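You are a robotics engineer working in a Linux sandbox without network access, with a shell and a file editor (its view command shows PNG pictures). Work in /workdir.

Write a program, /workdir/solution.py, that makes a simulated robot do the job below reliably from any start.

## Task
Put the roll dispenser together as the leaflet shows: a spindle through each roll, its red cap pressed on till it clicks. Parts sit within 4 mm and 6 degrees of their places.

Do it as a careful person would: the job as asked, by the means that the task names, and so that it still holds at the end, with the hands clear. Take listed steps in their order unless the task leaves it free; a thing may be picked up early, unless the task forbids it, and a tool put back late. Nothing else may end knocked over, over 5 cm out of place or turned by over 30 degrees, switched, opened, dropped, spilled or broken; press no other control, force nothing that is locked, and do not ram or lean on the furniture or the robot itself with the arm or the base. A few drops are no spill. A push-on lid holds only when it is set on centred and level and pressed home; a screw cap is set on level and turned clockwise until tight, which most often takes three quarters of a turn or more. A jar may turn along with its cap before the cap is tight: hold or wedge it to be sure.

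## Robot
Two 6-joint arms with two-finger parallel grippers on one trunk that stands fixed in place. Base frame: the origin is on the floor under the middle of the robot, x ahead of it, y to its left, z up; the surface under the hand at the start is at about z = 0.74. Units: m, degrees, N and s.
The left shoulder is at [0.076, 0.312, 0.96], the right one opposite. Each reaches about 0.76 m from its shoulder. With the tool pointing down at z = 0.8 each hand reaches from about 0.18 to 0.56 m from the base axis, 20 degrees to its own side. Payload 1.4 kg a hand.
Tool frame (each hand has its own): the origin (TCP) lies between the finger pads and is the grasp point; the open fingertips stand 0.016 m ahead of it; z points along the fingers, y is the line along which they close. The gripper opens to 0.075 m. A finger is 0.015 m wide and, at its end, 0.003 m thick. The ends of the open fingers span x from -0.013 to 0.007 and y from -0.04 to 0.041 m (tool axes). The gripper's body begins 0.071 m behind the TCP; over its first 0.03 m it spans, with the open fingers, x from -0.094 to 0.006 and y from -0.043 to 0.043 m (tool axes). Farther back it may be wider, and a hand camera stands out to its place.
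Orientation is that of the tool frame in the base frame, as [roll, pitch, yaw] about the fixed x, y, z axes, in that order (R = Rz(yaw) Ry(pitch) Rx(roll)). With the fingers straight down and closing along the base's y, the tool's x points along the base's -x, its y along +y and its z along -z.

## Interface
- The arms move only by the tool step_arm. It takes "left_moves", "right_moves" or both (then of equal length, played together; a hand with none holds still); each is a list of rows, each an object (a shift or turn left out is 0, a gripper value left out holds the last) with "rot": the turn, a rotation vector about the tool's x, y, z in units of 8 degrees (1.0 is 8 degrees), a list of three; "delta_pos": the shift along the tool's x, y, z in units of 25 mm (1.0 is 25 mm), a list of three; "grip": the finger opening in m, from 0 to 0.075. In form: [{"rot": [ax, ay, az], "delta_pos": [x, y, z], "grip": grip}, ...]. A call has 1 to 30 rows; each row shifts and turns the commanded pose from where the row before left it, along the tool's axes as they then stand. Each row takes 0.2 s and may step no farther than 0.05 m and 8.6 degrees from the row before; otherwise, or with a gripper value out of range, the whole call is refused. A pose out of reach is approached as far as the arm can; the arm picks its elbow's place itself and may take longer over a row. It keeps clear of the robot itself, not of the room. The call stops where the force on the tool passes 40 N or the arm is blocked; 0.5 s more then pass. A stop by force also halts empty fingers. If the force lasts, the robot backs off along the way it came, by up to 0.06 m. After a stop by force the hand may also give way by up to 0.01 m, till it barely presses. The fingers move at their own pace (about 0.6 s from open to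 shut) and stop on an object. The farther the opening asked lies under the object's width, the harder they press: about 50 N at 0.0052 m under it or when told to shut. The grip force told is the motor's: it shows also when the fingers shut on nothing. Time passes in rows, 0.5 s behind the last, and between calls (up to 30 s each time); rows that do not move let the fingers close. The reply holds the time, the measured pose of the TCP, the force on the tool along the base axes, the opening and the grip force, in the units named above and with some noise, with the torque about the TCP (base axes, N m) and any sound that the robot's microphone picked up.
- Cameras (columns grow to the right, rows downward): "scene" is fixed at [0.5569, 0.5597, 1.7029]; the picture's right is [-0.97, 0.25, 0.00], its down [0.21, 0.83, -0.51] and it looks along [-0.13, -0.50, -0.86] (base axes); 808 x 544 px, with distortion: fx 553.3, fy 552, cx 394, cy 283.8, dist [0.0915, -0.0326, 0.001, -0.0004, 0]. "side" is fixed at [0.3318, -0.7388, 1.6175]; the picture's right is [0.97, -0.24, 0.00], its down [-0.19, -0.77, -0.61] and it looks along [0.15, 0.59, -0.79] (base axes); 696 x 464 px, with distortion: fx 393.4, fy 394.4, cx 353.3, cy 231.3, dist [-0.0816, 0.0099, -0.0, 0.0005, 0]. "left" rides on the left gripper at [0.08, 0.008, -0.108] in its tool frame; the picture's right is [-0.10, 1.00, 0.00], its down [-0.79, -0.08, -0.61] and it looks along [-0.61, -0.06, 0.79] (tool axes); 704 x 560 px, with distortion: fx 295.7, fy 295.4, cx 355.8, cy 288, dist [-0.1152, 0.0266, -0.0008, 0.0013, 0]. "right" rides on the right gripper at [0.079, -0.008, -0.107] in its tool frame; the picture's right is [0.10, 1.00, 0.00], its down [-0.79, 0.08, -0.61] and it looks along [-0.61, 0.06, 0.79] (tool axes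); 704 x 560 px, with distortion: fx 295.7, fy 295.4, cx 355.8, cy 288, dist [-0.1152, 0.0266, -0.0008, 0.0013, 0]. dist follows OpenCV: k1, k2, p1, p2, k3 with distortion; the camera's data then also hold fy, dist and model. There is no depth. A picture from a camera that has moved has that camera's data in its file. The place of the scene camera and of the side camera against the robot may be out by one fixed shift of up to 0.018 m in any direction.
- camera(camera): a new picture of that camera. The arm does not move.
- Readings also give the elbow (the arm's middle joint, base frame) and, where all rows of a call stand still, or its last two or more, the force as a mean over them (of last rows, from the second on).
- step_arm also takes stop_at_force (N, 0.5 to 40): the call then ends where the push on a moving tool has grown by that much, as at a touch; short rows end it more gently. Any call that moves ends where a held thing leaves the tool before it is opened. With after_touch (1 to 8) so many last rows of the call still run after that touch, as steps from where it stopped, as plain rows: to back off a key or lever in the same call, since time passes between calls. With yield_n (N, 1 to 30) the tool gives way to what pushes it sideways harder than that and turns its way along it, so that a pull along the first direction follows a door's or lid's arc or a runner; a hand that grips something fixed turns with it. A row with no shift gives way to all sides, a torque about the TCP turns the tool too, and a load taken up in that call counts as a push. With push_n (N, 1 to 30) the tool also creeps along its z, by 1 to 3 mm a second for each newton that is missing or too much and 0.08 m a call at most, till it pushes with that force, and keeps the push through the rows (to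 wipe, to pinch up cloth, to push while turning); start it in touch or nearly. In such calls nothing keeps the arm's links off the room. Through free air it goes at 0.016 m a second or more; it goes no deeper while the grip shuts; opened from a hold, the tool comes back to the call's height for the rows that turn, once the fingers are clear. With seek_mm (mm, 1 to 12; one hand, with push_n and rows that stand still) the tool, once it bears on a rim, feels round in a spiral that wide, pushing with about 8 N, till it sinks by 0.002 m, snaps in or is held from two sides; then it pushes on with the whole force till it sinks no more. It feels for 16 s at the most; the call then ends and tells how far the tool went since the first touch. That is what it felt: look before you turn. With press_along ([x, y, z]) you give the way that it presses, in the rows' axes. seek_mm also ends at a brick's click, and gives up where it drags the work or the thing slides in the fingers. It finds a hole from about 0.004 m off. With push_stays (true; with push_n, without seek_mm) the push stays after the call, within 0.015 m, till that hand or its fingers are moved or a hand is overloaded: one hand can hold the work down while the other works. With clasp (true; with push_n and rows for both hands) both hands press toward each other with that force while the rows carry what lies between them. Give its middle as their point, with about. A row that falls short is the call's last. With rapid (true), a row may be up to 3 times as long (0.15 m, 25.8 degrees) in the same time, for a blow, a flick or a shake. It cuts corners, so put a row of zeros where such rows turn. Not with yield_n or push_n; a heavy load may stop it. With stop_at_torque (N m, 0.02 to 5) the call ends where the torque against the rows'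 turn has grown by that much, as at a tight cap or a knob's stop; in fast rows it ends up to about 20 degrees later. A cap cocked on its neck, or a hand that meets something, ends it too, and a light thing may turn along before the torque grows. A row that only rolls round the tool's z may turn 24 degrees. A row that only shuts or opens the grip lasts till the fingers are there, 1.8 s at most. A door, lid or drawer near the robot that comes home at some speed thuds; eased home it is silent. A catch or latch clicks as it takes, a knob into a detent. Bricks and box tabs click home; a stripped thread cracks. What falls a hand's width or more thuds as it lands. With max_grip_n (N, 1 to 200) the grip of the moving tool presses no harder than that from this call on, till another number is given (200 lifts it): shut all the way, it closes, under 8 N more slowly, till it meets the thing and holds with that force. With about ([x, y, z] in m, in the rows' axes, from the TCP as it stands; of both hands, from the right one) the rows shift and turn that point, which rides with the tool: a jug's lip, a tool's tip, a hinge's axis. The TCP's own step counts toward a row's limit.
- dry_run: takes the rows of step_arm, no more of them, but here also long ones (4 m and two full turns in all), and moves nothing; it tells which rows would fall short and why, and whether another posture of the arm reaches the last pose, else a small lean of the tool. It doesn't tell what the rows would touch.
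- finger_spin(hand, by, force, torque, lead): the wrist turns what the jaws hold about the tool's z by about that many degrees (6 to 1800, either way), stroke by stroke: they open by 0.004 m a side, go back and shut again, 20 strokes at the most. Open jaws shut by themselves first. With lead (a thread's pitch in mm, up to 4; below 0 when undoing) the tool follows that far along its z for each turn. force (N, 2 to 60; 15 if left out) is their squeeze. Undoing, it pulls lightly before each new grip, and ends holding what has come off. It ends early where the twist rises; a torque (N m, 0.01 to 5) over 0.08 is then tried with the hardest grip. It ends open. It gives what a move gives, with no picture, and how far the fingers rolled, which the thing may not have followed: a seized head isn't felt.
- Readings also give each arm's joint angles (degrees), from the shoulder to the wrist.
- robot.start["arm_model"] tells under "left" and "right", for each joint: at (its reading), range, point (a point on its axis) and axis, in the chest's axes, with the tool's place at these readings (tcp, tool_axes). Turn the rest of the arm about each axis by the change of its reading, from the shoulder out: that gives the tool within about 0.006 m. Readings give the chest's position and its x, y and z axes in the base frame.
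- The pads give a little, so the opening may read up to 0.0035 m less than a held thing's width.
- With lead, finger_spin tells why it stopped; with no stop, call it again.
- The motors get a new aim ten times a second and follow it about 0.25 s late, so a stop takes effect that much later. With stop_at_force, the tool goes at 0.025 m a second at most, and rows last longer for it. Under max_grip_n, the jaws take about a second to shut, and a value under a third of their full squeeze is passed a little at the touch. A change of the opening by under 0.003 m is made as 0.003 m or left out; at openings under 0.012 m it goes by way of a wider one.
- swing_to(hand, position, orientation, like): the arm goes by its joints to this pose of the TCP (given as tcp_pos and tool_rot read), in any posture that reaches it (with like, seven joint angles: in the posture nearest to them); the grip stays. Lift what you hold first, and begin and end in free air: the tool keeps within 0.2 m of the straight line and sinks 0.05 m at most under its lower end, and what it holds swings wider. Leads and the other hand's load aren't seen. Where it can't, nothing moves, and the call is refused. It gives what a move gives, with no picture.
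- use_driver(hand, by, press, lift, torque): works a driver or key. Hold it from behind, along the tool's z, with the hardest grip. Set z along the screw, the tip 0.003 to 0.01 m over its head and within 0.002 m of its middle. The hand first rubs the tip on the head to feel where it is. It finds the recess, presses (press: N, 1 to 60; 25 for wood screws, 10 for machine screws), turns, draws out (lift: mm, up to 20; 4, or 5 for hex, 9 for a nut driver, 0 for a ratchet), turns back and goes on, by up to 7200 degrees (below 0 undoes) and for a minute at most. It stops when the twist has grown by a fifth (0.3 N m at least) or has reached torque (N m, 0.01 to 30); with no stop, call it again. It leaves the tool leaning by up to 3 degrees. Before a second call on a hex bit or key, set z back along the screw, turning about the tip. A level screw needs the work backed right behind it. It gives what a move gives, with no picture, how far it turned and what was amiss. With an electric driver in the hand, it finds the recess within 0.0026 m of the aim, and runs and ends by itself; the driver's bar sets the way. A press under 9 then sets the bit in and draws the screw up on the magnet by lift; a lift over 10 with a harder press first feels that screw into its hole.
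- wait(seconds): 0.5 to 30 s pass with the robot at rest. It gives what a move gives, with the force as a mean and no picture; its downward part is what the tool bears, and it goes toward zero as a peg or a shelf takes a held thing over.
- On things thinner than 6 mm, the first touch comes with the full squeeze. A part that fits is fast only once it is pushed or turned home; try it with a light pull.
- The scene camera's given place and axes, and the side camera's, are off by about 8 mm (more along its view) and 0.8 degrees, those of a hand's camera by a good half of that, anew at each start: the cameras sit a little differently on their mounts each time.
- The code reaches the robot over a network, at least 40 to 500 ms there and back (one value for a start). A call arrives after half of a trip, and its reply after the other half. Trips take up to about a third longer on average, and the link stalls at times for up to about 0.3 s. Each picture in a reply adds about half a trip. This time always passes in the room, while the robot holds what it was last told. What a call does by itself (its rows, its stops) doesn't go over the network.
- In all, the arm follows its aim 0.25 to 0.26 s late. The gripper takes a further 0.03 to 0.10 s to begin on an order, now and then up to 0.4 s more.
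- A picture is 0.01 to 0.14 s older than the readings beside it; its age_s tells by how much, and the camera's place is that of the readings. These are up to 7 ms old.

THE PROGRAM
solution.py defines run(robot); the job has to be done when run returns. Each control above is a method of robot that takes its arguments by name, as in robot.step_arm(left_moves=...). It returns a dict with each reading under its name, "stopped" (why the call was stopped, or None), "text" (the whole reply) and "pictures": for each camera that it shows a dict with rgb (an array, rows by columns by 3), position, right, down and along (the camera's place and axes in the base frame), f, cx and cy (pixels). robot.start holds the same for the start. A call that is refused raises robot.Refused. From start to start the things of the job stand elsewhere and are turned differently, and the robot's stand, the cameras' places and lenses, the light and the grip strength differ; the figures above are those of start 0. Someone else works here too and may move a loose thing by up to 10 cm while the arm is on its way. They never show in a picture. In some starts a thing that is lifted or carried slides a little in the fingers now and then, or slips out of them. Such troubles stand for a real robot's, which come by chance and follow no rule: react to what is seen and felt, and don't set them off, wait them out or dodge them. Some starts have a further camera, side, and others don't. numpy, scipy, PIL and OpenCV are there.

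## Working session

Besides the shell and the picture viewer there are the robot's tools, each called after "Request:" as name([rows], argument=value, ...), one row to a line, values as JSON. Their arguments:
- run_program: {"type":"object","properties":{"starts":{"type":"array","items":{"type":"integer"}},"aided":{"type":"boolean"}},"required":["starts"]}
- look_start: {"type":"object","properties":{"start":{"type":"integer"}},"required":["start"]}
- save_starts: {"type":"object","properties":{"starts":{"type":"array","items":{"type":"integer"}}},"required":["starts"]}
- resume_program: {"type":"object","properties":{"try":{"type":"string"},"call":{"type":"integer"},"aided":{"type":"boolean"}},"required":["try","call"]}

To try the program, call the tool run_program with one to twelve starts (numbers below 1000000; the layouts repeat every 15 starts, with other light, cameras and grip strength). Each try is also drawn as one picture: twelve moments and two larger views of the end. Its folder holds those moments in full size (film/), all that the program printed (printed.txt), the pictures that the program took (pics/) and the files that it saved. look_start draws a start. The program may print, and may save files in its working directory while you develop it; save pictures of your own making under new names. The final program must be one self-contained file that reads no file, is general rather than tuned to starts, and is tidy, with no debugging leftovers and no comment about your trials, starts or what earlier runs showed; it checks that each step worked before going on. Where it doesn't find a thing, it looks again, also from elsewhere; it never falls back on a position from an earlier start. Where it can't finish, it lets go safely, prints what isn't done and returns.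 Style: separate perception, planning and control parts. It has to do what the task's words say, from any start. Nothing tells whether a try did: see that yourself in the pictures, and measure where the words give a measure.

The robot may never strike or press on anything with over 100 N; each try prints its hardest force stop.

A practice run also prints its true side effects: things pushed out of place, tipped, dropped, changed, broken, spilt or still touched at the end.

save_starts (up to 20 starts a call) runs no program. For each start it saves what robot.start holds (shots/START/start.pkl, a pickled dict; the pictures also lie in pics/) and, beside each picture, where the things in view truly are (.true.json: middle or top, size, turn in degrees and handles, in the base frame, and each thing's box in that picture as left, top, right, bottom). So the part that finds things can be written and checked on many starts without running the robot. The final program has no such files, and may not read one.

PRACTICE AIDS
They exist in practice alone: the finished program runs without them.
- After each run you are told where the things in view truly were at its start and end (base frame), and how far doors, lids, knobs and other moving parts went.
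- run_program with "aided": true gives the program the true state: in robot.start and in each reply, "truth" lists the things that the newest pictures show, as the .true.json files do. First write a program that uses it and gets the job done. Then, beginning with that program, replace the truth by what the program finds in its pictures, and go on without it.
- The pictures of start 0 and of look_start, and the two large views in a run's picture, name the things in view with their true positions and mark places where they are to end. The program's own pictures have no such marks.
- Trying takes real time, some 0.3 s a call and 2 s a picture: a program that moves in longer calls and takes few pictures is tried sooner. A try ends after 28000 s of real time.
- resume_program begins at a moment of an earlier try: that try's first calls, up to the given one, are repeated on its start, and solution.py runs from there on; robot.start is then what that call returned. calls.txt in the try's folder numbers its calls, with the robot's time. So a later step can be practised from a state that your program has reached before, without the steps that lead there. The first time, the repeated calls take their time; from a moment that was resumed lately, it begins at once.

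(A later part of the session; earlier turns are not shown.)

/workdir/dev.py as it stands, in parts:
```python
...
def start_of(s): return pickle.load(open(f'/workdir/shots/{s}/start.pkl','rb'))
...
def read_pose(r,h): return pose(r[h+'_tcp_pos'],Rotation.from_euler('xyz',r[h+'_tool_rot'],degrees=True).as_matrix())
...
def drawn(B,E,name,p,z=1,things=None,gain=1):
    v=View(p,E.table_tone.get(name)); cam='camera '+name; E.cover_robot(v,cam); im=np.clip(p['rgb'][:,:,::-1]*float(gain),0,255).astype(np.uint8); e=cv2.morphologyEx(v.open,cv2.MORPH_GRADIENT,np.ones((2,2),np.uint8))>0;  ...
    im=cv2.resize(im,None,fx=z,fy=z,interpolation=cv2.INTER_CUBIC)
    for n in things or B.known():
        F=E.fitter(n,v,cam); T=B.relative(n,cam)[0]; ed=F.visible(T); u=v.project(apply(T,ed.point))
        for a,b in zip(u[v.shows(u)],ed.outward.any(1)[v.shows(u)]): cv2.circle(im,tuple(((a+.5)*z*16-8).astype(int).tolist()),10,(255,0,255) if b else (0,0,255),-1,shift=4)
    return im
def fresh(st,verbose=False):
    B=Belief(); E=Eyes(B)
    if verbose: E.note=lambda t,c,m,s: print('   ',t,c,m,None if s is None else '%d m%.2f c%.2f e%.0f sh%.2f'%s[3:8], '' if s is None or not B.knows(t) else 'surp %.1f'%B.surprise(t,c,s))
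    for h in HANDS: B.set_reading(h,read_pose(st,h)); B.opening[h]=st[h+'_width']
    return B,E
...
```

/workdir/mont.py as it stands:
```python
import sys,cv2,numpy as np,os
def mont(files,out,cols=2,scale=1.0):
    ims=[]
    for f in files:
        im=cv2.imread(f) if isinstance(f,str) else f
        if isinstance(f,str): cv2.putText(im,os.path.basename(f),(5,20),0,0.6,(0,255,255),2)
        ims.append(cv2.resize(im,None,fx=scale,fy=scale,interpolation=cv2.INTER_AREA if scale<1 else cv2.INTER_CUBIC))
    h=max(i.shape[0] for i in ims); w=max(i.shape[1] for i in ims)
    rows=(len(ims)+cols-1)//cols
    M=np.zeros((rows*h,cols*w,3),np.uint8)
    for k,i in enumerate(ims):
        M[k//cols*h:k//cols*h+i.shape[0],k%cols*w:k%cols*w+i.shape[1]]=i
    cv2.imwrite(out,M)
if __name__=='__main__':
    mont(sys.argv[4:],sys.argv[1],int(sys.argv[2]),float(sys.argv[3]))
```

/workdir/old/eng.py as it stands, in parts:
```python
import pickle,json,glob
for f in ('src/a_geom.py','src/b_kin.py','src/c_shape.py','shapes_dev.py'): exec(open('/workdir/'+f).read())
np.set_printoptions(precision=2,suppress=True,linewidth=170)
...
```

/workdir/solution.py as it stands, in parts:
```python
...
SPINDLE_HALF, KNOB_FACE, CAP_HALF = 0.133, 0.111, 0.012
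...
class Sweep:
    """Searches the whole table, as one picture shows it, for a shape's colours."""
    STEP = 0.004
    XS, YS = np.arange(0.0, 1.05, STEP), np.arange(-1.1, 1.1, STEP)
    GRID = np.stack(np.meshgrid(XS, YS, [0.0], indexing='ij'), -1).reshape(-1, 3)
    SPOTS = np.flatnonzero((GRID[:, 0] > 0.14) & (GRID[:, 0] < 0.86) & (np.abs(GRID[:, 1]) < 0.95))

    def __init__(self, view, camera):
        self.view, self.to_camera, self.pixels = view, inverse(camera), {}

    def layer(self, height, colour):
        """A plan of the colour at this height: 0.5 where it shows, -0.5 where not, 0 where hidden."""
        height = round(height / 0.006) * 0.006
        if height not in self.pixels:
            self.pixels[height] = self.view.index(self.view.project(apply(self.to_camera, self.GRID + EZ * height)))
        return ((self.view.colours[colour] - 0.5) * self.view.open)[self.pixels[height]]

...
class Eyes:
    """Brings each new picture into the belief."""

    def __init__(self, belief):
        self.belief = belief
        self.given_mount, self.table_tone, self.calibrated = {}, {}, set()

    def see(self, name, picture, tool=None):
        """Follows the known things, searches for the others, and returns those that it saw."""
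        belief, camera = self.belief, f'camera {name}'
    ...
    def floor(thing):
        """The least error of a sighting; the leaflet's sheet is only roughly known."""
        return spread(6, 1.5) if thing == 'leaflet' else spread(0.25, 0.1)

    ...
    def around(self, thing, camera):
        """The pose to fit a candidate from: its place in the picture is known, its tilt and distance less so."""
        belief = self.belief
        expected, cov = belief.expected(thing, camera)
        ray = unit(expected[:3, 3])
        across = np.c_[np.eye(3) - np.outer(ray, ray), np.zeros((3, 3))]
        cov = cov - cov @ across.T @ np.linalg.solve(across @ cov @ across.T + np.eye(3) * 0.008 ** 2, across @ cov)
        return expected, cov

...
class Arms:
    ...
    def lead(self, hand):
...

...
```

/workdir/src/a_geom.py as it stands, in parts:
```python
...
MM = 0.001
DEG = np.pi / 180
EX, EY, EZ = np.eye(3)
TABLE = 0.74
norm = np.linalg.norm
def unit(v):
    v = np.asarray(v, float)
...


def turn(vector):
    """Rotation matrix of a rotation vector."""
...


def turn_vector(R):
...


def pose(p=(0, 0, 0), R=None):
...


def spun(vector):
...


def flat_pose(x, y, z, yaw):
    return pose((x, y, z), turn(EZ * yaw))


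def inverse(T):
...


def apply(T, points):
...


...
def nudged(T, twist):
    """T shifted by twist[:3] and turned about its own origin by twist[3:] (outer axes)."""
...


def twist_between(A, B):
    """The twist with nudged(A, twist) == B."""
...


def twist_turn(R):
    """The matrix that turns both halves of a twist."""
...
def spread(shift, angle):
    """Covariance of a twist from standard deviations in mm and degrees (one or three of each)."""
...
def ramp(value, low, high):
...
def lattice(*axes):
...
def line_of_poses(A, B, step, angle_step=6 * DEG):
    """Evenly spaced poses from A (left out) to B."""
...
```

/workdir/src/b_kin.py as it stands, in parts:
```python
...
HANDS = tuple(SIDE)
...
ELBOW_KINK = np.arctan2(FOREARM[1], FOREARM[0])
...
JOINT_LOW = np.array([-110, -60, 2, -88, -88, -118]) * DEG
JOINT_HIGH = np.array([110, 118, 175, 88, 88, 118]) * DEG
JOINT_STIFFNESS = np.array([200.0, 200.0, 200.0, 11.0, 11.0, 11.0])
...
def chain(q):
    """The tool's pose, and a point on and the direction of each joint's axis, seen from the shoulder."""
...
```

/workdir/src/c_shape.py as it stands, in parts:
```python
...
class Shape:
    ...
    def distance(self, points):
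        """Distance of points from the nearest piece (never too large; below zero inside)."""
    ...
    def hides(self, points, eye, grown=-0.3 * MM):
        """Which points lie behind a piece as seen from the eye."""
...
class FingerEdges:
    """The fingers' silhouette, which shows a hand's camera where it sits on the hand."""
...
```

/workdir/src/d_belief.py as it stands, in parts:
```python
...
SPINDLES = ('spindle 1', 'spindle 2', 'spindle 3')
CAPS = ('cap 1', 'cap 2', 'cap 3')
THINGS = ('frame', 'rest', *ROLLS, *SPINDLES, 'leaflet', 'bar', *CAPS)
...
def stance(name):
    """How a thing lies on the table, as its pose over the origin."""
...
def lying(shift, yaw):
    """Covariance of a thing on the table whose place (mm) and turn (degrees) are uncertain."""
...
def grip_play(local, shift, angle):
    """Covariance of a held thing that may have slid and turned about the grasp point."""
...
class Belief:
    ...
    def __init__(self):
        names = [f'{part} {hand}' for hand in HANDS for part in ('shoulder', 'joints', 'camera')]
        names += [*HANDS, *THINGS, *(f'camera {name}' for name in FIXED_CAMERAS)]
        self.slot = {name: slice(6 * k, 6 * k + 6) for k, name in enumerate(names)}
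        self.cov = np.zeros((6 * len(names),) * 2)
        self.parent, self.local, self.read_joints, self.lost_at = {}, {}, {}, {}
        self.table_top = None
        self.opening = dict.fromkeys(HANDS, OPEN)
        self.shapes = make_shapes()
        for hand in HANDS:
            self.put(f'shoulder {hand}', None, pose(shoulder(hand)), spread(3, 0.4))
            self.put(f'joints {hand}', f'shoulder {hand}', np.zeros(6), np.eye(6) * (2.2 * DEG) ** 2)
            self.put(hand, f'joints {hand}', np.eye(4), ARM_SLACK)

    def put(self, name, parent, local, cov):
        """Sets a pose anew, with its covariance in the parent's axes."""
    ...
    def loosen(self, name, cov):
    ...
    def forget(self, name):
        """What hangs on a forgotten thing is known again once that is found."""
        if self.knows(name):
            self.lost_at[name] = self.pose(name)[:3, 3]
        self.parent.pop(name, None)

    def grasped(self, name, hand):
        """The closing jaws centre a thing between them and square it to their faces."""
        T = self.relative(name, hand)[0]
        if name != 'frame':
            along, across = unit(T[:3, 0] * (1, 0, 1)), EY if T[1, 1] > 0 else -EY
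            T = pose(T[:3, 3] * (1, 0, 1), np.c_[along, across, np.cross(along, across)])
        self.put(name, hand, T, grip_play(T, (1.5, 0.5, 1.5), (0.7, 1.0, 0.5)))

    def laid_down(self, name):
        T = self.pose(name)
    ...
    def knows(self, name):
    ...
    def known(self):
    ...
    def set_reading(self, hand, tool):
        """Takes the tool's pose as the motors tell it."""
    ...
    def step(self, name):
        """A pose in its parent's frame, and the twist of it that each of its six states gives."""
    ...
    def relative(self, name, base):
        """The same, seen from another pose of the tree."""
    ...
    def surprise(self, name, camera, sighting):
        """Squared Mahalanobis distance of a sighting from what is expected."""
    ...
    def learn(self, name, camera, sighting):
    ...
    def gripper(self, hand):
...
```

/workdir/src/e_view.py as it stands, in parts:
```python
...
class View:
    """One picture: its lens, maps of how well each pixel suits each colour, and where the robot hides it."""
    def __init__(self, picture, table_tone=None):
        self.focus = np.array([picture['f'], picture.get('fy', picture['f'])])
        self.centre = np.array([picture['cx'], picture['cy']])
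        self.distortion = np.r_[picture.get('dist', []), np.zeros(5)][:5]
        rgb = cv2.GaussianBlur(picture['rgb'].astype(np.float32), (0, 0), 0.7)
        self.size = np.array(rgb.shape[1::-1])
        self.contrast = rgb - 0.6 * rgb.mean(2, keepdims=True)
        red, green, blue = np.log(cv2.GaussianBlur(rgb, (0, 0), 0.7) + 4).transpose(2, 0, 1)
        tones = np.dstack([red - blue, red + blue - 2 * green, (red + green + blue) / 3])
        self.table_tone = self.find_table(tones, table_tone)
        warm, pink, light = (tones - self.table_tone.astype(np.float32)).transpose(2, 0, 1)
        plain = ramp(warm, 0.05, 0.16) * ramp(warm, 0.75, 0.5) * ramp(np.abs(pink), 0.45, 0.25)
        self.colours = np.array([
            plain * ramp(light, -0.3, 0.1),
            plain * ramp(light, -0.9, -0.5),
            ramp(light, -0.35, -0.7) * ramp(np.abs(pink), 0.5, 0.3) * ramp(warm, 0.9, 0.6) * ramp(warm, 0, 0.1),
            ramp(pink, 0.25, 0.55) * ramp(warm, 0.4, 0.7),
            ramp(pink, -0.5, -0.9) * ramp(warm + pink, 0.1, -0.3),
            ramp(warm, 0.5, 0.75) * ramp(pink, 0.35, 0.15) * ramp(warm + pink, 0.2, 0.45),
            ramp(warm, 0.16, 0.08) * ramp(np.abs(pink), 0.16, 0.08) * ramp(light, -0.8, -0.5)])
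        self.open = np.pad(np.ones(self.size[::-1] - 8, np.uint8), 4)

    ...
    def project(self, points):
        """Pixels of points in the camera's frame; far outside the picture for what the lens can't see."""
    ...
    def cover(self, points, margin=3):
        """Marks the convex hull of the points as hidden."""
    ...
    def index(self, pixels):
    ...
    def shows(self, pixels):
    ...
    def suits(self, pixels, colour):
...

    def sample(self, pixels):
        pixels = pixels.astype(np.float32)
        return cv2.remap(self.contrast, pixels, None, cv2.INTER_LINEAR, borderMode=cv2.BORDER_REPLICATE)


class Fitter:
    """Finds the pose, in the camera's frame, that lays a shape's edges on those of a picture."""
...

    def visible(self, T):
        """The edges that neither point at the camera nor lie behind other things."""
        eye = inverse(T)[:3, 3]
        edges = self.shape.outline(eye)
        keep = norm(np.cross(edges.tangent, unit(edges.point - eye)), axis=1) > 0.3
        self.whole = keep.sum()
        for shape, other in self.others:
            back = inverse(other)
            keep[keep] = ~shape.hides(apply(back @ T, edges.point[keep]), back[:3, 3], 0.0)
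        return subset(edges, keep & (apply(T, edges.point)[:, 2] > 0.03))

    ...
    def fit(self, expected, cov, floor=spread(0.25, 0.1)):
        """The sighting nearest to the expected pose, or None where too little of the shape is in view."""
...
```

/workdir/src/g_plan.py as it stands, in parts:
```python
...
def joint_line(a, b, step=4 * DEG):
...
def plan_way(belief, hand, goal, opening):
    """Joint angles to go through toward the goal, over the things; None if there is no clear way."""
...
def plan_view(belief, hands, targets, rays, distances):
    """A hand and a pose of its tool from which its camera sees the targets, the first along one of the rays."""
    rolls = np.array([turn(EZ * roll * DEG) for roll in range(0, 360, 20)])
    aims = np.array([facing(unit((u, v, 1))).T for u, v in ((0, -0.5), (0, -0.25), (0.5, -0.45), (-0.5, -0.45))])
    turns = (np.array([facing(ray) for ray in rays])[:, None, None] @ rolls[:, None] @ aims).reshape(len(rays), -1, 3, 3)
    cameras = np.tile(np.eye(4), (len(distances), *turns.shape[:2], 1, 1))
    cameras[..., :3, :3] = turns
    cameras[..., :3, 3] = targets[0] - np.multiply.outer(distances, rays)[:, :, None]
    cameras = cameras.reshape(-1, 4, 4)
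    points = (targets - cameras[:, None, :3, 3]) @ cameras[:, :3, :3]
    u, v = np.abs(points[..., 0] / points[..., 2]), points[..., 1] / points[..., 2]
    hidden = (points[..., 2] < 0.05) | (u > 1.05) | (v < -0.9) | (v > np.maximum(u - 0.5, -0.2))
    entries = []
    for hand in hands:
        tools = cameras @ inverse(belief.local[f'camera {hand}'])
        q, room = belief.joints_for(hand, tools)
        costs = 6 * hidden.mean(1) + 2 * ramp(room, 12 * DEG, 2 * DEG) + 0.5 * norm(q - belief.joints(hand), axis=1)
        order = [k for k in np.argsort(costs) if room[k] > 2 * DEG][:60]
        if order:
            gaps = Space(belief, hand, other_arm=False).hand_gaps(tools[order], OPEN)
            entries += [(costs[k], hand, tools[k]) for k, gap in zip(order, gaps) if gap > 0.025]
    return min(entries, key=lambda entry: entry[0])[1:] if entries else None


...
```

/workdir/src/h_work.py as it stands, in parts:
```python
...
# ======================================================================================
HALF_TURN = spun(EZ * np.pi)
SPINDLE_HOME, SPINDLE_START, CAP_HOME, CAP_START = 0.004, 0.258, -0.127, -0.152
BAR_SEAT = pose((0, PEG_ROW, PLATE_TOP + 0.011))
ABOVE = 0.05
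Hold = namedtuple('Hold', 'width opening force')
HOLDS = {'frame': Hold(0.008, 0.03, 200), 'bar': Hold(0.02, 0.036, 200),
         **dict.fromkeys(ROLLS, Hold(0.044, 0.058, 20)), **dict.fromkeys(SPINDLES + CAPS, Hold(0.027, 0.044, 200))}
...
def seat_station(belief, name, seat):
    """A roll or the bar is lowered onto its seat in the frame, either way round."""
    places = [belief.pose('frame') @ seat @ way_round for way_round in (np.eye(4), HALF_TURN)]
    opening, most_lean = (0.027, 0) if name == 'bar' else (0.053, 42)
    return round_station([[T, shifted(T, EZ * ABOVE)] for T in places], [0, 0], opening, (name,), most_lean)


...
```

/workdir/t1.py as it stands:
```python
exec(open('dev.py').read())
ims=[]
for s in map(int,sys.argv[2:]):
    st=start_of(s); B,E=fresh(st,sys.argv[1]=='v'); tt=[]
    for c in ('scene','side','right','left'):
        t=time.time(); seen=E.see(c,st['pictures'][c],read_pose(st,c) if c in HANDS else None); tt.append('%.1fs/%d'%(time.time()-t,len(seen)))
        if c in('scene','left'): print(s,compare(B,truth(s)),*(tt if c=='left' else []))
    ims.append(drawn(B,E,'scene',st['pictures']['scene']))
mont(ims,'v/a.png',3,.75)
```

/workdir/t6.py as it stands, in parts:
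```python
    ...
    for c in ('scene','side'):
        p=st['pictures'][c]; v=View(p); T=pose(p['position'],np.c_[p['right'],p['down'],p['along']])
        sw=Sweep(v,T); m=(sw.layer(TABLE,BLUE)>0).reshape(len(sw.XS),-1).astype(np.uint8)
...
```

```bash
cd /workdir; cp -r src old/src_b
cat > src/f_eyes.py <<'E'
# ======================================================================================
# Perception: finding and following the things
# ======================================================================================
class Sweep:
    """Searches the whole table, as one picture shows it, for a shape's colours."""
    STEP = 0.004
    XS, YS = np.arange(0.0, 1.1, STEP), np.arange(-1.1, 1.1, STEP)
    GRID = np.stack(np.meshgrid(XS, YS, [0.0], indexing='ij'), -1).reshape(-1, 3)

    def __init__(self, view, camera):
        self.view, self.to_camera, self.pixels = view, inverse(camera), {}
        blue = (self.layer(TABLE, BLUE) > 0).reshape(len(self.XS), -1).astype(np.uint8)
        top = self.GRID[cv2.morphologyEx(blue, cv2.MORPH_OPEN, np.ones((7, 7), np.uint8)).ravel() > 0, :2]
        self.low, self.high = (top.min(0), top.max(0)) if len(top) else (np.zeros(2), np.ones(2))
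        low, high = np.maximum(self.low - 0.1, (0.12, -0.95)), np.minimum(self.high + 0.1, (0.9, 0.95))
        self.spots = np.flatnonzero(((self.GRID[:, :2] > low) & (self.GRID[:, :2] < high)).all(1))

    def layer(self, height, colour):
        """A plan of the colour at this height: 0.5 where it shows, -0.5 where not, 0 where hidden."""
        height = TABLE + round((height - TABLE) / 0.006) * 0.006
        if height not in self.pixels:
            self.pixels[height] = self.view.index(self.view.project(apply(self.to_camera, self.GRID + EZ * height)))
        return ((self.view.colours[colour] - 0.5) * self.view.open)[self.pixels[height]]

    def offsets(self, points, yaw):
        cells = np.round(points @ turn(EZ * yaw).T / self.STEP).astype(int)
        return cells[:, 0] * len(self.YS) + cells[:, 1]

    @staticmethod
    def mean(layer, spots, offsets):
        return layer.take(spots + offsets[:, None], mode='clip').mean(0)

    def candidates(self, shape, lie, period, count=6):
        patches = [(apply(lie, points), colour) for points, colour in shape.patches]
        layers = [self.layer(points[:, 2].mean(), colour) for points, colour in patches]
        corners = apply(lie, np.vstack(shape.corners))
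        low, high, main = corners.min(0) - 0.007, corners.max(0) + 0.007, patches[0][1]
        shares = lattice(*[np.linspace(0, 1, 7)] * 2, [0])
        ring = low + shares[(shares[:, :2] % 1 == 0).any(1)] * (high - low)
        around = np.minimum(self.layer(TABLE, main), self.layer(min(high[2] - 0.007, TABLE + 0.05), main))
        size = (high - low)[:2]
        stride = 2 if size.min() > 0.05 else 1
        spots = self.spots[(self.spots % len(self.YS) % stride == 0) & (self.spots // len(self.YS) % stride == 0)]
        found = []
        for yaw in np.arange(0, period, np.clip(0.6 * size.min() / size.max(), 4 * DEG, 10 * DEG)):
            offsets = [self.offsets(points, yaw) for points, _ in patches]
            left = spots
            for pair in offsets[0][[[1, -2], [2, -1]]]:
                left = left[self.mean(layers[0], left, pair) > 0.1]
            inside = np.mean([self.mean(layer, left, o) for layer, o in zip(layers, offsets)], 0)
            score = inside - self.mean(around, left, self.offsets(ring, yaw))
            found += [(score[k], left[k], yaw) for k in np.argsort(-score)[:30] if score[k] > 0.5]
        chosen = []
        for score, spot, yaw in sorted(found, reverse=True):
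            if len(chosen) < count and all(norm(self.GRID[spot] - p) > max(0.025, 0.4 * size.min()) for p, _ in chosen):
                chosen.append((self.GRID[spot], yaw))
        return [flat_pose(*p, yaw) @ lie for p, yaw in chosen]


class Eyes:
    """Brings each new picture into the belief."""

    def __init__(self, belief):
        self.belief = belief
        self.given_mount, self.table_tone, self.calibrated = {}, {}, set()

    def see(self, name, picture, tool=None, wanted=()):
        """Follows the known things, searches for the others and for the wanted ones, and returns those seen."""
        belief, camera = self.belief, f'camera {name}'
        self.place_camera(name, picture, tool)
        view = View(picture, self.table_tone.get(name))
        self.table_tone[name] = view.table_tone
        if name in HANDS and name not in self.calibrated and not belief.load(name):
            self.calibrate(name, view)
        self.cover_robot(view, camera)
        seen = set()
        for may_have_moved in (False, True):
            for thing in belief.known():
                if thing not in seen and belief.knows(thing) and self.follow(thing, view, camera, may_have_moved):
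                    seen.add(thing)
        for thing in set(wanted) - seen:
            belief.forget(thing)
        unknown = [thing for thing in THINGS if thing not in belief.parent]
        sweep = Sweep(view, belief.pose(camera)) if unknown or name == 'scene' else None
        seen.update(thing for thing in unknown if self.search(thing, sweep, camera))
        if name == 'scene':
            belief.table_top = sweep.low, sweep.high
        for cap in seen.intersection(CAPS):
            if belief.parent[cap] is None:
                self.tell_ends(cap, view, camera)
        return seen

    def place_camera(self, name, picture, tool):
        belief, camera = self.belief, f'camera {name}'
        axes = np.c_[picture['right'], picture['down'], picture['along']]
        given = pose(picture['position'], Rotation.from_matrix(axes).as_matrix())
        if name not in HANDS:
            if not belief.knows(camera):
                belief.put(camera, None, given, spread(10, 0.8))
        elif name in self.given_mount:
            belief.set_reading(name, given @ inverse(self.given_mount[name]))
        else:
            self.given_mount[name] = inverse(tool) @ given
            belief.put(camera, name, self.given_mount[name], spread(4.5, 0.4))

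    def calibrate(self, hand, view):
        belief, camera = self.belief, f'camera {hand}'
        sighting = Fitter(view, FingerEdges(belief.opening[hand])).fit(*belief.expected(hand, camera), spread(0.3, 0.3))
        if sighting and sighting.matched > 0.7:
            belief.learn(hand, camera, sighting)
            self.calibrated.add(hand)

    def cover_robot(self, view, camera):
        belief = self.belief
        to_camera = inverse(belief.pose(camera))
        view.cover(apply(to_camera, lattice((0.1, 0.17), np.linspace(-0.44, 0.44, 23), [0.85])), 0)
        for hand in HANDS:
            own = camera == f'camera {hand}'
            for corners in belief.gripper(hand).corners[:-1 if own else None]:
                points = np.vstack([corners, (corners[:, None] + corners).reshape(-1, 3) / 2])
                view.cover(apply(to_camera @ belief.pose(hand), points))
            if not own:
                centres, radii = belief.balls(hand)
                balls = apply(to_camera, centres[:, None] + radii[:, None, None] * unit(lattice(*[(-1, 0, 1)] * 3)))
                for pair in zip(balls, balls[1:]):
                    view.cover(np.vstack(pair))

    def fitter(self, thing, view, camera):
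        belief = self.belief
        to_camera = inverse(belief.pose(camera))
        others = [(belief.shapes[name], to_camera @ belief.pose(name)) for name in belief.known() if name != thing]
        return Fitter(view, belief.shapes[thing], others)

    def follow(self, thing, view, camera, may_have_moved):
        belief = self.belief
        parent, (expected, cov) = belief.parent[thing], belief.expected(thing, camera)
        probes = view.project(apply(expected, np.vstack([points for points, _ in belief.shapes[thing].patches])))
        if not view.shows(probes).any() and parent not in HANDS:
            return False
        if thing in SPINDLES and camera == f'camera {parent}':
            return False
        play = belief.play(thing, may_have_moved)
        axes = twist_turn((inverse(belief.pose(camera)) @ belief.pose(parent))[:3, :3])
        fitter = self.fitter(thing, view, camera)
        sighting = fitter.fit(expected, cov + axes @ play @ axes.T, self.floor(thing))
        if not self.believable(sighting, strict=may_have_moved or np.sqrt(np.trace(cov[:3, :3])) > 0.01):
            if may_have_moved and parent not in HANDS and self.is_gone(fitter, expected, cov):
                belief.forget(thing)
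            return False
        belief.loosen(thing, play)
        if belief.surprise(thing, camera, sighting) > 22:
            belief.loosen(thing, -play)
            return False
        belief.learn(thing, camera, sighting)
        return True

    @staticmethod
    def believable(sighting, strict):
        if sighting is None or sighting.coloured < (0.35 if sighting.matched > 0.8 else 0.55):
            return False
        if strict:
            return sighting.matched > 0.64 and sighting.count >= 30 and sighting.share > 0.4
        return sighting.matched > 0.5 and sighting.count >= 20

    @staticmethod
    def floor(thing):
        """The least error of a sighting; the leaflet's sheet is only roughly known."""
        return spread(6, 1.5) if thing == 'leaflet' else spread(0.25, 0.1)

    @staticmethod
    def is_gone(fitter, expected, cov):
        """Whether a thing's place lies in plain view and doesn't show its colour."""
        deviation = np.sqrt(np.diag(cov)[:3])
        points, colour = fitter.shape.patches[0]
        points = apply(expected, points)
        plain = fitter.in_plain_view(points)
        if norm(deviation) > 0.02 or plain.mean() < 0.5:
            return False
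        shifts = lattice((-2, -1, 0, 1, 2), (-2, -1, 0, 1, 2), [0]) * deviation
        return fitter.view.suits(fitter.view.project(points[plain] + shifts[:, None]), colour).mean(1).max() < 0.45

    def places(self, thing, sweep):
        """Groups of poses at which a thing may lie, the likeliest first."""
        belief = self.belief
        if thing in SPINDLES and belief.knows('rest'):
            for y in (-0.06, 0.0, 0.06):
                yield [belief.pose('rest') @ pose(EY * y) @ way @ pose((0.011, 0, 0.021)) for way in BOTH_WAYS]
        period = 2 * np.pi if thing in (*SPINDLES, 'leaflet') else np.pi
        quarters = 4 if thing in ('frame', *CAPS) else 1
        for place in sweep.candidates(belief.shapes[thing], stance(thing), period):
            if not self.is_taken(thing, place, on_table=True):
                yield [nudged(place, np.r_[0, 0, 0, EZ * quarter * np.pi / 2]) for quarter in range(quarters)]

    def search(self, thing, sweep, camera):
        belief, found = self.belief, []
        for group in self.places(thing, sweep):
            for T in group if not self.is_taken(thing, group[0]) else ():
                belief.put(thing, None, T, lying(8, 20 if thing in CAPS else 5))
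                fitter = self.fitter(thing, sweep.view, camera)
                sighting = fitter.fit(*self.around(thing, camera), self.floor(thing))
                if (self.believable(sighting, True) and not self.is_taken(thing, belief.pose(camera) @ sighting.pose)
                        and (thing not in SPINDLES or fitter.shows_patch(sighting.pose, 1))):
                    found.append((sighting, T))
                del belief.parent[thing]
            if found:
                sighting, T = max(found, key=lambda entry: entry[0].evidence)
                seen = belief.pose(camera) @ sighting.pose
                belief.put(thing, None, nudged(T, twist_between(T, seen) * (1, 1, 0, 0, 0, 1)), lying(60, 30))
                belief.learn(thing, camera, sighting)
                return True
        return False

    def around(self, thing, camera):
        """The pose to fit a candidate from: its place in the picture is known, its tilt and distance less so."""
        expected, cov = self.belief.expected(thing, camera)
        ray = unit(expected[:3, 3])
        across = np.c_[np.eye(3) - np.outer(ray, ray), np.zeros((3, 3))]
        cov = cov - cov @ across.T @ np.linalg.solve(across @ cov @ across.T + np.eye(3) * 0.008 ** 2, across @ cov)
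        return expected, cov

    def is_taken(self, thing, T, on_table=False):
        """Whether another thing fills that place."""
        belief = self.belief
        points = apply(T, belief.shapes[thing].patches[0][0])
        others = [name for name in belief.known() if thing not in (name, belief.parent[name]) and (on_table or name != 'rest')]
        return any((belief.shapes[name].distance(apply(inverse(belief.pose(name)), points)) < 0.006).mean() > 0.4
                   for name in others)

    def tell_ends(self, cap, view, camera):
        """The bore is darker than the rim round it; the closed end is even."""
        belief = self.belief
        T = belief.relative(cap, camera)[0]
        slant = -unit(T[:3, 3]) @ T[:3, 0]
        bore_size = abs(slant) * 0.012 * view.focus[0] / T[2, 3]
        ring = np.array([turn(EX * angle) @ EY for angle in np.arange(12) * np.pi / 6])
        middle, rim = (apply(T, EX * np.sign(slant) * CAP_HALF + ring * radius) for radius in (0.002, 0.01))
        if bore_size > 3.5 and self.fitter(cap, view, camera).in_plain_view(middle).all():
            ratio = np.median(view.redness(view.project(middle))) / np.median(view.redness(view.project(rim)))
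            vote = (ramp(ratio, 0.85, 0.72) - 0.7 * ramp(ratio, 0.86, 0.94)) * ramp(bore_size, 3, 8)
            belief.mouth_votes[cap] += vote * np.sign(slant)
            if belief.mouth_votes[cap] < 0:
                belief.mouth_votes[cap] *= -1
                belief.local[cap] = belief.local[cap] @ HALF_TURN
E
python3 - <<'E'
import re
def sub(f,a,b,n=1):
    s=open(f).read(); assert s.count(a)>=1,(f,a); open(f,'w').write(s.replace(a,b) if n==0 else s.replace(a,b,n))
sub('src/a_geom.py','''def flat_pose(''','''HALF_TURN = spun(EZ * np.pi)
BOTH_WAYS = (np.eye(4), HALF_TURN)


def flat_pose(''')
sub('src/h_work.py','HALF_TURN = spun(EZ * np.pi)\n','')
sub('src/h_work.py','for way_round in (np.eye(4), HALF_TURN)','for way_round in BOTH_WAYS')
sub('src/e_view.py','''        self.contrast = rgb''','''        self.red = rgb[..., 0]
        self.contrast = rgb''')
sub('src/e_view.py','''    def sample(self''','''    def redness(self, pixels):
        return self.red[self.index(pixels)] + 1

    def sample(self''')
sub('src/e_view.py','''    def visible(self, T):''','''    def in_plain_view(self, points):
        plain = self.view.shows(self.view.project(points))
        for shape, other in self.others:
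            back = inverse(other)
            plain &= ~shape.hides(apply(back, points), back[:3, 3], 2 * MM)
        return plain

    def shows_patch(self, T, number):
        points, colour = self.shape.patches[number]
        pixels = self.view.project(apply(T, points))
        return (self.view.suits(pixels, colour) * self.view.shows(pixels)).mean() > 0.4

    def visible(self, T):''')
sub('src/d_belief.py','''        self.table_top = None
''','''        self.table_top, self.mouth_votes = None, dict.fromkeys(CAPS, 0.0)
''')
sub('src/d_belief.py','''        self.parent.pop(name, None)
''','''        self.parent.pop(name, None)
        self.mouth_votes[name] = 0.0

    def play(self, name, wide):
        """How far a thing may have crept since it was last seen or, if wide, have been nudged."""
        if self.parent[name] is None:
            return lying(8, 5) if wide else spread((0.2, 0.2, 0.05), (0.02, 0.02, 0.08))
        if self.parent[name] in HANDS:
            return grip_play(self.local[name], *(((7, 0.5, 5), (1.5, 7, 1)) if wide else ((0.4, 0.1, 0.4), (0.1, 0.4, 0.1))))
        return spread((4, 2.5, 2.5), 1.5) if wide else spread((0.5, 0.1, 0.1), 0.05)
''')
E
cat > src/i_arms.py <<'E'
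# ======================================================================================
# Control
# ======================================================================================
class Trouble(Exception):
    """A step didn't work; the message says what was seen or felt."""


Push = namedtuple('Push', 'force point')
NO_PUSH = Push(np.zeros(3), np.zeros(3))
TOOL_POINTS = ((0, 0, 0), (0.05, 0, 0), (0, 0.05, 0))


class Arms:
    """Moves the tools to where they truly are to be, and keeps the belief's readings fresh.

    The joints are springs: to bear a load, each motor's aim has to lead its joint by some angle.
    """
    ROW_TIME, ROW_TURN, ROW_SHIFT = 0.2, 8 * DEG, 0.025

    def __init__(self, robot, belief):
        self.robot, self.belief = robot, belief
        self.push, self.clicks = dict.fromkeys(HANDS, NO_PUSH), 0
        self.take(robot.start)
        self.aim = dict(belief.read_joints)

    def take(self, reply):
        self.reply = reply
        self.clicks += any(word in str(reply.get('heard')) for word in ('snap', 'click'))
        for hand in HANDS:
            self.belief.set_reading(hand, self.reading(hand))
            self.belief.opening[hand] = reply[f'{hand}_width']

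    def reading(self, hand):
        R = Rotation.from_euler('xyz', self.reply[f'{hand}_tool_rot'], degrees=True).as_matrix()
        return pose(self.reply[f'{hand}_tcp_pos'], R)

    def push_lead(self, hand, q):
        """The lead that makes the tool exert its push."""
        T, points, axes = chain(q)
        return np.cross(axes, apply(T, self.push[hand].point) - points) @ self.push[hand].force / JOINT_STIFFNESS

    def spare_lead(self, hand):
        """The lead beyond that, which friction and unknown loads take up."""
        q = self.belief.read_joints[hand]
        return self.aim[hand] - q - self.push_lead(hand, q)

    def aims(self, hand, joints, speed, ease=False):
        """The motors' aims, row by row, that go through these true joint angles; with ease they shed the spare lead."""
        way = np.vstack([self.belief.joints(hand), *joints]) - self.belief.local[f'joints {hand}']
        way = np.vstack([way[0], *(joint_line(a, b, 2 * DEG) for a, b in zip(way, way[1:]))])
        way += [self.push_lead(hand, q) for q in way] + np.outer(np.linspace(1, 1 - ease, len(way)), self.spare_lead(hand))
        way[1:] = np.clip(way[1:], JOINT_LOW + (0, 0, ELBOW_KINK, 0, 0, 0), JOINT_HIGH)
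        poses = [chain(q)[0] for q in way]
        twists = np.array([twist_between(a, b) for a, b in zip(poses, poses[1:])])
        shares = np.maximum(norm(twists[:, :3], axis=1) / (speed * self.ROW_TIME),
                            norm(twists[:, 3:], axis=1) / (self.ROW_TURN * min(1, speed / 0.15)))
        clock = np.r_[0, np.cumsum(shares + 1e-9)]
        ticks = np.linspace(0, clock[-1], int(clock[-1]) + 2)[1:]
        return list(np.transpose([np.interp(ticks, clock, q) for q in way.T]))

    def rows(self, hand, aims):
        poses = [chain(q)[0] for q in [self.aim[hand], *aims]]
        steps = [inverse(a) @ b for a, b in zip(poses, poses[1:])]
        return [{'rot': list(turn_vector(step[:3, :3]) / self.ROW_TURN),
                 'delta_pos': list(step[:3, 3] / self.ROW_SHIFT)} for step in steps]

    def play(self, aims, grips=None, **options):
        """Moves one hand or both through their aims; returns why they were stopped, if they were."""
        count = max(map(len, aims.values()))
        aims = {hand: own + own[-1:] * (count - len(own)) for hand, own in aims.items()}
        for first in range(0, count, 30):
            moves = {f'{hand}_moves': self.rows(hand, own[first:first + 30]) for hand, own in aims.items()}
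            for hand, opening in (grips or {}).items():
                moves[f'{hand}_moves'][0]['grip'] = opening
            try:
                self.take(self.robot.step_arm(**moves, **options))
            except self.robot.Refused as refusal:
                raise Trouble(f'a move was refused: {refusal}') from None
            stopped = self.reply['stopped']
            if stopped:
                self.take(self.robot.wait(seconds=1))
            for hand, own in aims.items():
                self.aim[hand] = self.belief.read_joints[hand] if stopped else own[:first + 30][-1]
                self.push[hand] = NO_PUSH if stopped else self.push[hand]
            self.check_loads()
            if stopped:
                return stopped
        return None

    def check_loads(self):
        for hand in HANDS:
            load = self.belief.load(hand)
            if load and self.belief.opening[hand] < 0.6 * HOLDS[load].width:
                self.belief.forget(load)
                raise Trouble(f'the {load} is no longer in the {hand} hand')

    def joints_for(self, hand, tools):
        joints, room = self.belief.joints_for(hand, tools)
        if np.min(room) < min(self.belief.joints_for(hand, self.belief.pose(hand))[1], 0) - 1.5 * DEG:
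            raise Trouble(f'the {hand} hand cannot reach there')
        return joints

    def way_to(self, hand, tool, opening=None):
        return plan_way(self.belief, hand, self.joints_for(hand, tool), max(self.belief.opening[hand], opening or 0))

    def travel(self, hand, way, opening=None, speed=0.22):
        """Goes through the air along a planned way."""
        empty = not self.belief.load(hand)
        stopped = self.play({hand: self.aims(hand, way, speed, empty)}, None if opening is None else {hand: opening})
        if stopped:
            raise Trouble(f'the {hand} hand was stopped on its way: {stopped}')
        if empty and np.abs(self.spare_lead(hand)).max() > 1.2 * DEG:
            self.aim[hand] = self.belief.read_joints[hand]

    def line(self, hand, *tools, speed=0.08, ease=False):
        """Goes along straight lines through the poses."""
        corners = [self.belief.pose(hand), *tools]
        poses = [T for a, b in zip(corners, corners[1:]) for T in line_of_poses(a, b, 0.01)]
        stopped = self.play({hand: self.aims(hand, self.joints_for(hand, poses), speed, ease)})
        if stopped:
            raise Trouble(f'the {hand} hand was stopped: {stopped}')

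    def miss(self, hand, tool, points=TOOL_POINTS):
        """How far the worst of these points of the tool's frame is from where the pose would have it."""
        return norm(apply(self.belief.pose(hand), points) - apply(tool, points), axis=1).max()

    def settle(self, hand, tool, tolerance=1.5 * MM, points=TOOL_POINTS[:1]):
        """Works off what the soft joints fall short by."""
        for _ in range(3):
            if self.miss(hand, tool, points) > tolerance:
                self.line(hand, tool)

    def exert(self, pushes):
        """Changes the hands' pushes (forces in the base frame, at points of the tools) without moving them."""
        aims = {}
        for hand, push in pushes.items():
            spare, q = self.spare_lead(hand), self.belief.read_joints[hand]
            self.push[hand] = push
            aims[hand] = list(joint_line(self.aim[hand], q + spare + self.push_lead(hand, q), 2 * DEG))
        return self.play(aims)

    def grip(self, hand, opening, force=200):
        self.play({hand: [self.aim[hand]]}, {hand: opening}, max_grip_n=force)
        return self.belief.opening[hand]
E
python3 t1.py q 0 1 2 3 4 5 6 7 8 9 10 11 12 13 14 2>&1 | cut -c1-200
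```

```text
0 frame:6/0 rest:11/0 green:11/0 white:12/-1 brown:7/-1 s1:11/-1 s2:10/0 s3:9/0 leaflet:- bar:12/0 c1:11/179 c2:10/178 c3:9/178
0 frame:2/0 rest:4/0 green:3/0 white:2/0 brown:1/0 s1:4/0 s2:4/0 s3:4/0 leaflet:- bar:6/0 c1:2/0 c2:2/-179 c3:2/0 3.6s/12 1.4s/10 1.3s/12 1.1s/7
1 frame:9/0 rest:8/0 green:11/0 white:7/0 brown:10/0 s1:6/0 s2:5/0 s3:5/0 leaflet:(0.689 0.237 -94) bar:6/0 c1:11/0 c2:11/0 c3:10/0
1 frame:3/0 rest:1/0 green:5/0 white:2/0 brown:5/0 s1:2/0 s2:2/0 s3:2/0 leaflet:(0.687 0.232 -94) bar:2/0 c1:5/0 c2:6/0 c3:4/0 4.2s/13 0.6s/12 1.2s/9 1.1s/10
2 frame:18/0 rest:20/0 green:17/0 white:17/0 brown:18/0 s1:19/0 s2:19/0 s3:18/0 leaflet:- bar:20/0 c1:16/0 c2:17/0 c3:17/-178
2 frame:8/0 rest:7/0 green:6/0 white:5/0 brown:5/0 s1:6/0 s2:6/0 s3:5/0 leaflet:- bar:7/0 c1:5/0 c2:5/-11 c3:5/-178 4.3s/12 2.1s/9 1.3s/11 1.8s/10
3 frame:- rest:15/0 green roll:- white:17/0 brown:17/0 s1:17/0 s2:17/0 s3:16/0 leaflet:- bar:9/0 c1:17/-177 c2:16/179 c3:17/-177
3 frame:7/0 rest:7/0 green:8/0 white:9/0 brown:8/0 s1:8/0 s2:7/0 s3:6/0 leaflet:- bar:8/0 c1:8/-177 c2:7/179 c3:8/-178 5.1s/10 1.6s/9 2.0s/4 1.3s/12
4 frame:13/0 rest:11/0 green:13/0 white roll:- brown roll:- s1:12/0 s2:12/0 s3:12/0 leaflet:- bar:10/0 c1:15/-174 c2:16/-174 cap 3:-
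4 frame:3/0 rest:2/0 green:4/0 white:4/0 brown:4/0 s1:2/0 s2:3/0 s3:3/0 leaflet:- bar:2/0 c1:5/1 c2:5/-176 c3:5/0 4.1s/9 2.3s/12 1.7s/10 1.7s/11
5 frame:15/0 rest:15/0 green:15/0 white:14/0 brown:15/0 s1:15/0 s2:15/0 s3:15/0 leaflet:- bar:15/0 c1:14/1 c2:15/-175 c3:14/0
5 frame:- rest:10/0 green:13/0 white:12/0 brown:12/0 s1:11/0 s2:10/0 s3:11/0 leaflet:- bar:9/0 c1:13/0 c2:14/2 c3:11/0 5.4s/12 3.9s/8 2.5s/10 1.0s/6
6 frame:14/0 rest:- green:16/0 white:36/0 brown roll:- s1:12/0 s2:13/0 s3:12/0 leaflet:- bar:10/0 c1:18/5 cap 2:- cap 3:-
6 frame:14/0 rest:12/0 green:13/0 white:15/0 brown:14/0 s1:12/0 s2:11/0 s3:15/-1 leaflet:- bar:13/0 c1:13/1 c2:14/0 c3:13/0 5.5s/8 2.1s/8 2.7s/5 1.5s/11
7 frame:32/0 rest:27/-1 green roll:- white:41/-1 brown:39/-1 s1:26/-1 s2:25/-1 spindle 3:- leaflet:(0.753 -0.064 -79) bar:22/0 c1:42/178 cap 2:- cap 3:-
7 frame:4/0 rest:3/0 green:5/0 white:8/0 brown:6/0 s1:3/0 s2:2/0 s3:2/0 leaflet:(0.724 -0.064 -79) bar:2/0 c1:8/0 c2:7/0 c3:6/-179 4.2s/9 1.7s/13 0.9s/11 0.8s/6
8 frame:10/0 rest:10/0 green:9/0 white:14/0 brown:8/0 s1:11/0 s2:11/0 s3:11/0 leaflet:(0.748 0.149 -78) bar:11/0 c1:10/-179 c2:10/177 c3:9/-179
8 frame:0/0 rest:2/0 green:0/0 white:3/0 brown:1/0 s1:3/0 s2:1/0 s3:0/0 leaflet:(0.744 0.140 -78) bar:4/0 c1:1/1 c2:2/-178 c3:1/-177 3.0s/13 0.7s/10 0.9s/8 1.1s/12
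9 frame:- rest:- green:23/-1 white:22/0 brown:20/0 s1:33/-1 s2:33/0 spindle 3:- leaflet:- bar:- c1:22/179 c2:21/0 cap 3:-
9 frame:4/1 rest:5/0 green:5/0 white:0/0 brown:1/0 s1:17/-2 s2:10/1 s3:5/0 leaflet:(0.706 0.056 -92) bar:7/1 c1:3/0 c2:2/0 c3:3/0 3.7s/7 2.9s/13 2.2s/7 1.5s/8
10 frame:31/0 rest:37/0 green:29/0 white:32/0 brown:31/0 s1:34/0 s2:33/0 spindle 3:- leaflet:- bar:- c1:31/178 c2:28/-1 c3:28/0
10 frame:9/0 rest:10/0 green:6/0 white:7/0 brown:7/0 s1:10/0 s2:9/0 s3:9/0 leaflet:(0.672 0.276 -89) bar:10/0 c1:7/0 c2:5/0 c3:5/1 5.0s/10 1.6s/13 1.3s/11 1.6s/7
11 frame:- rest:2/0 green:5/0 white:388/3 brown roll:- s1:4/0 s2:7/0 spindle 3:- leaflet:(0.741 -0.223 -81) bar:16/0 c1:9/10 c2:7/-1 c3:9/6
11 frame:4/0 rest:7/0 green:2/0 white:387/2 brown:4/0 s1:8/0 s2:10/0 s3:5/0 leaflet:(0.741 -0.232 -83) bar:2/0 c1:5/4 c2:4/-1 c3:4/1 9.3s/10 2.4s/12 1.8s/6 1.5s/9
12 frame:- rest:- green:22/0 white:25/-1 brown:21/-1 s1:36/0 spindle 2:- spindle 3:- leaflet:(0.762 -0.074 -95) bar:632/-30 c1:22/-2 c2:22/-1 c3:22/177
12 frame:- rest:11/0 green:8/0 white:3/0 brown:8/0 s1:30/0 s2:3/1 s3:7/0 leaflet:(0.767 -0.049 -95) bar:653/-29 c1:7/4 c2:7/-1 c3:10/179 6.0s/9 1.6s/12 2.2s/5 2.6s/11
13 frame:4/0 rest:- green:2/0 white:4/0 brown:3/0 s1:23/2 s2:21/2 s3:21/1 leaflet:- bar:5/0 c1:1/0 c2:3/0 c3:2/0
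13 frame:6/0 rest:9/0 green:4/0 white:4/0 brown:4/0 s1:20/0 s2:22/0 s3:22/0 leaflet:- bar:11/0 c1:2/0 c2:4/0 c3:4/0 6.3s/11 1.6s/9 2.0s/12 2.5s/10
14 frame:15/0 rest:14/0 green:17/0 white:18/0 brown:18/0 s1:14/0 s2:13/0 s3:14/0 leaflet:(0.715 -0.319 -90) bar:10/0 c1:20/-4 c2:19/-3 c3:17/176
14 frame:9/0 rest:7/0 green:8/0 white:10/0 brown:9/0 s1:7/0 s2:6/0 s3:7/0 leaflet:(0.714 -0.321 -89) bar:6/0 c1:11/-1 c2:10/0 c3:8/-1 4.8s/13 1.1s/11 1.3s/13 1.3s/6
```

```bash
cd /workdir; cat > t2.py <<'E'
exec(open('dev.py').read())
ims=[]
for s in map(int,sys.argv[2:]):
    st=start_of(s); B,E=fresh(st)
    for c in ('scene','side','right','left'):
        seen=E.see(c,st['pictures'][c],read_pose(st,c) if c in HANDS else None)
        if c in sys.argv[1]: ims.append(drawn(B,E,c,st['pictures'][c]))
mont(ims,'v/a.png',3,.8)
E
python3 t2.py scene 3 9 11 12 13 6
```

```text
(no output)
```

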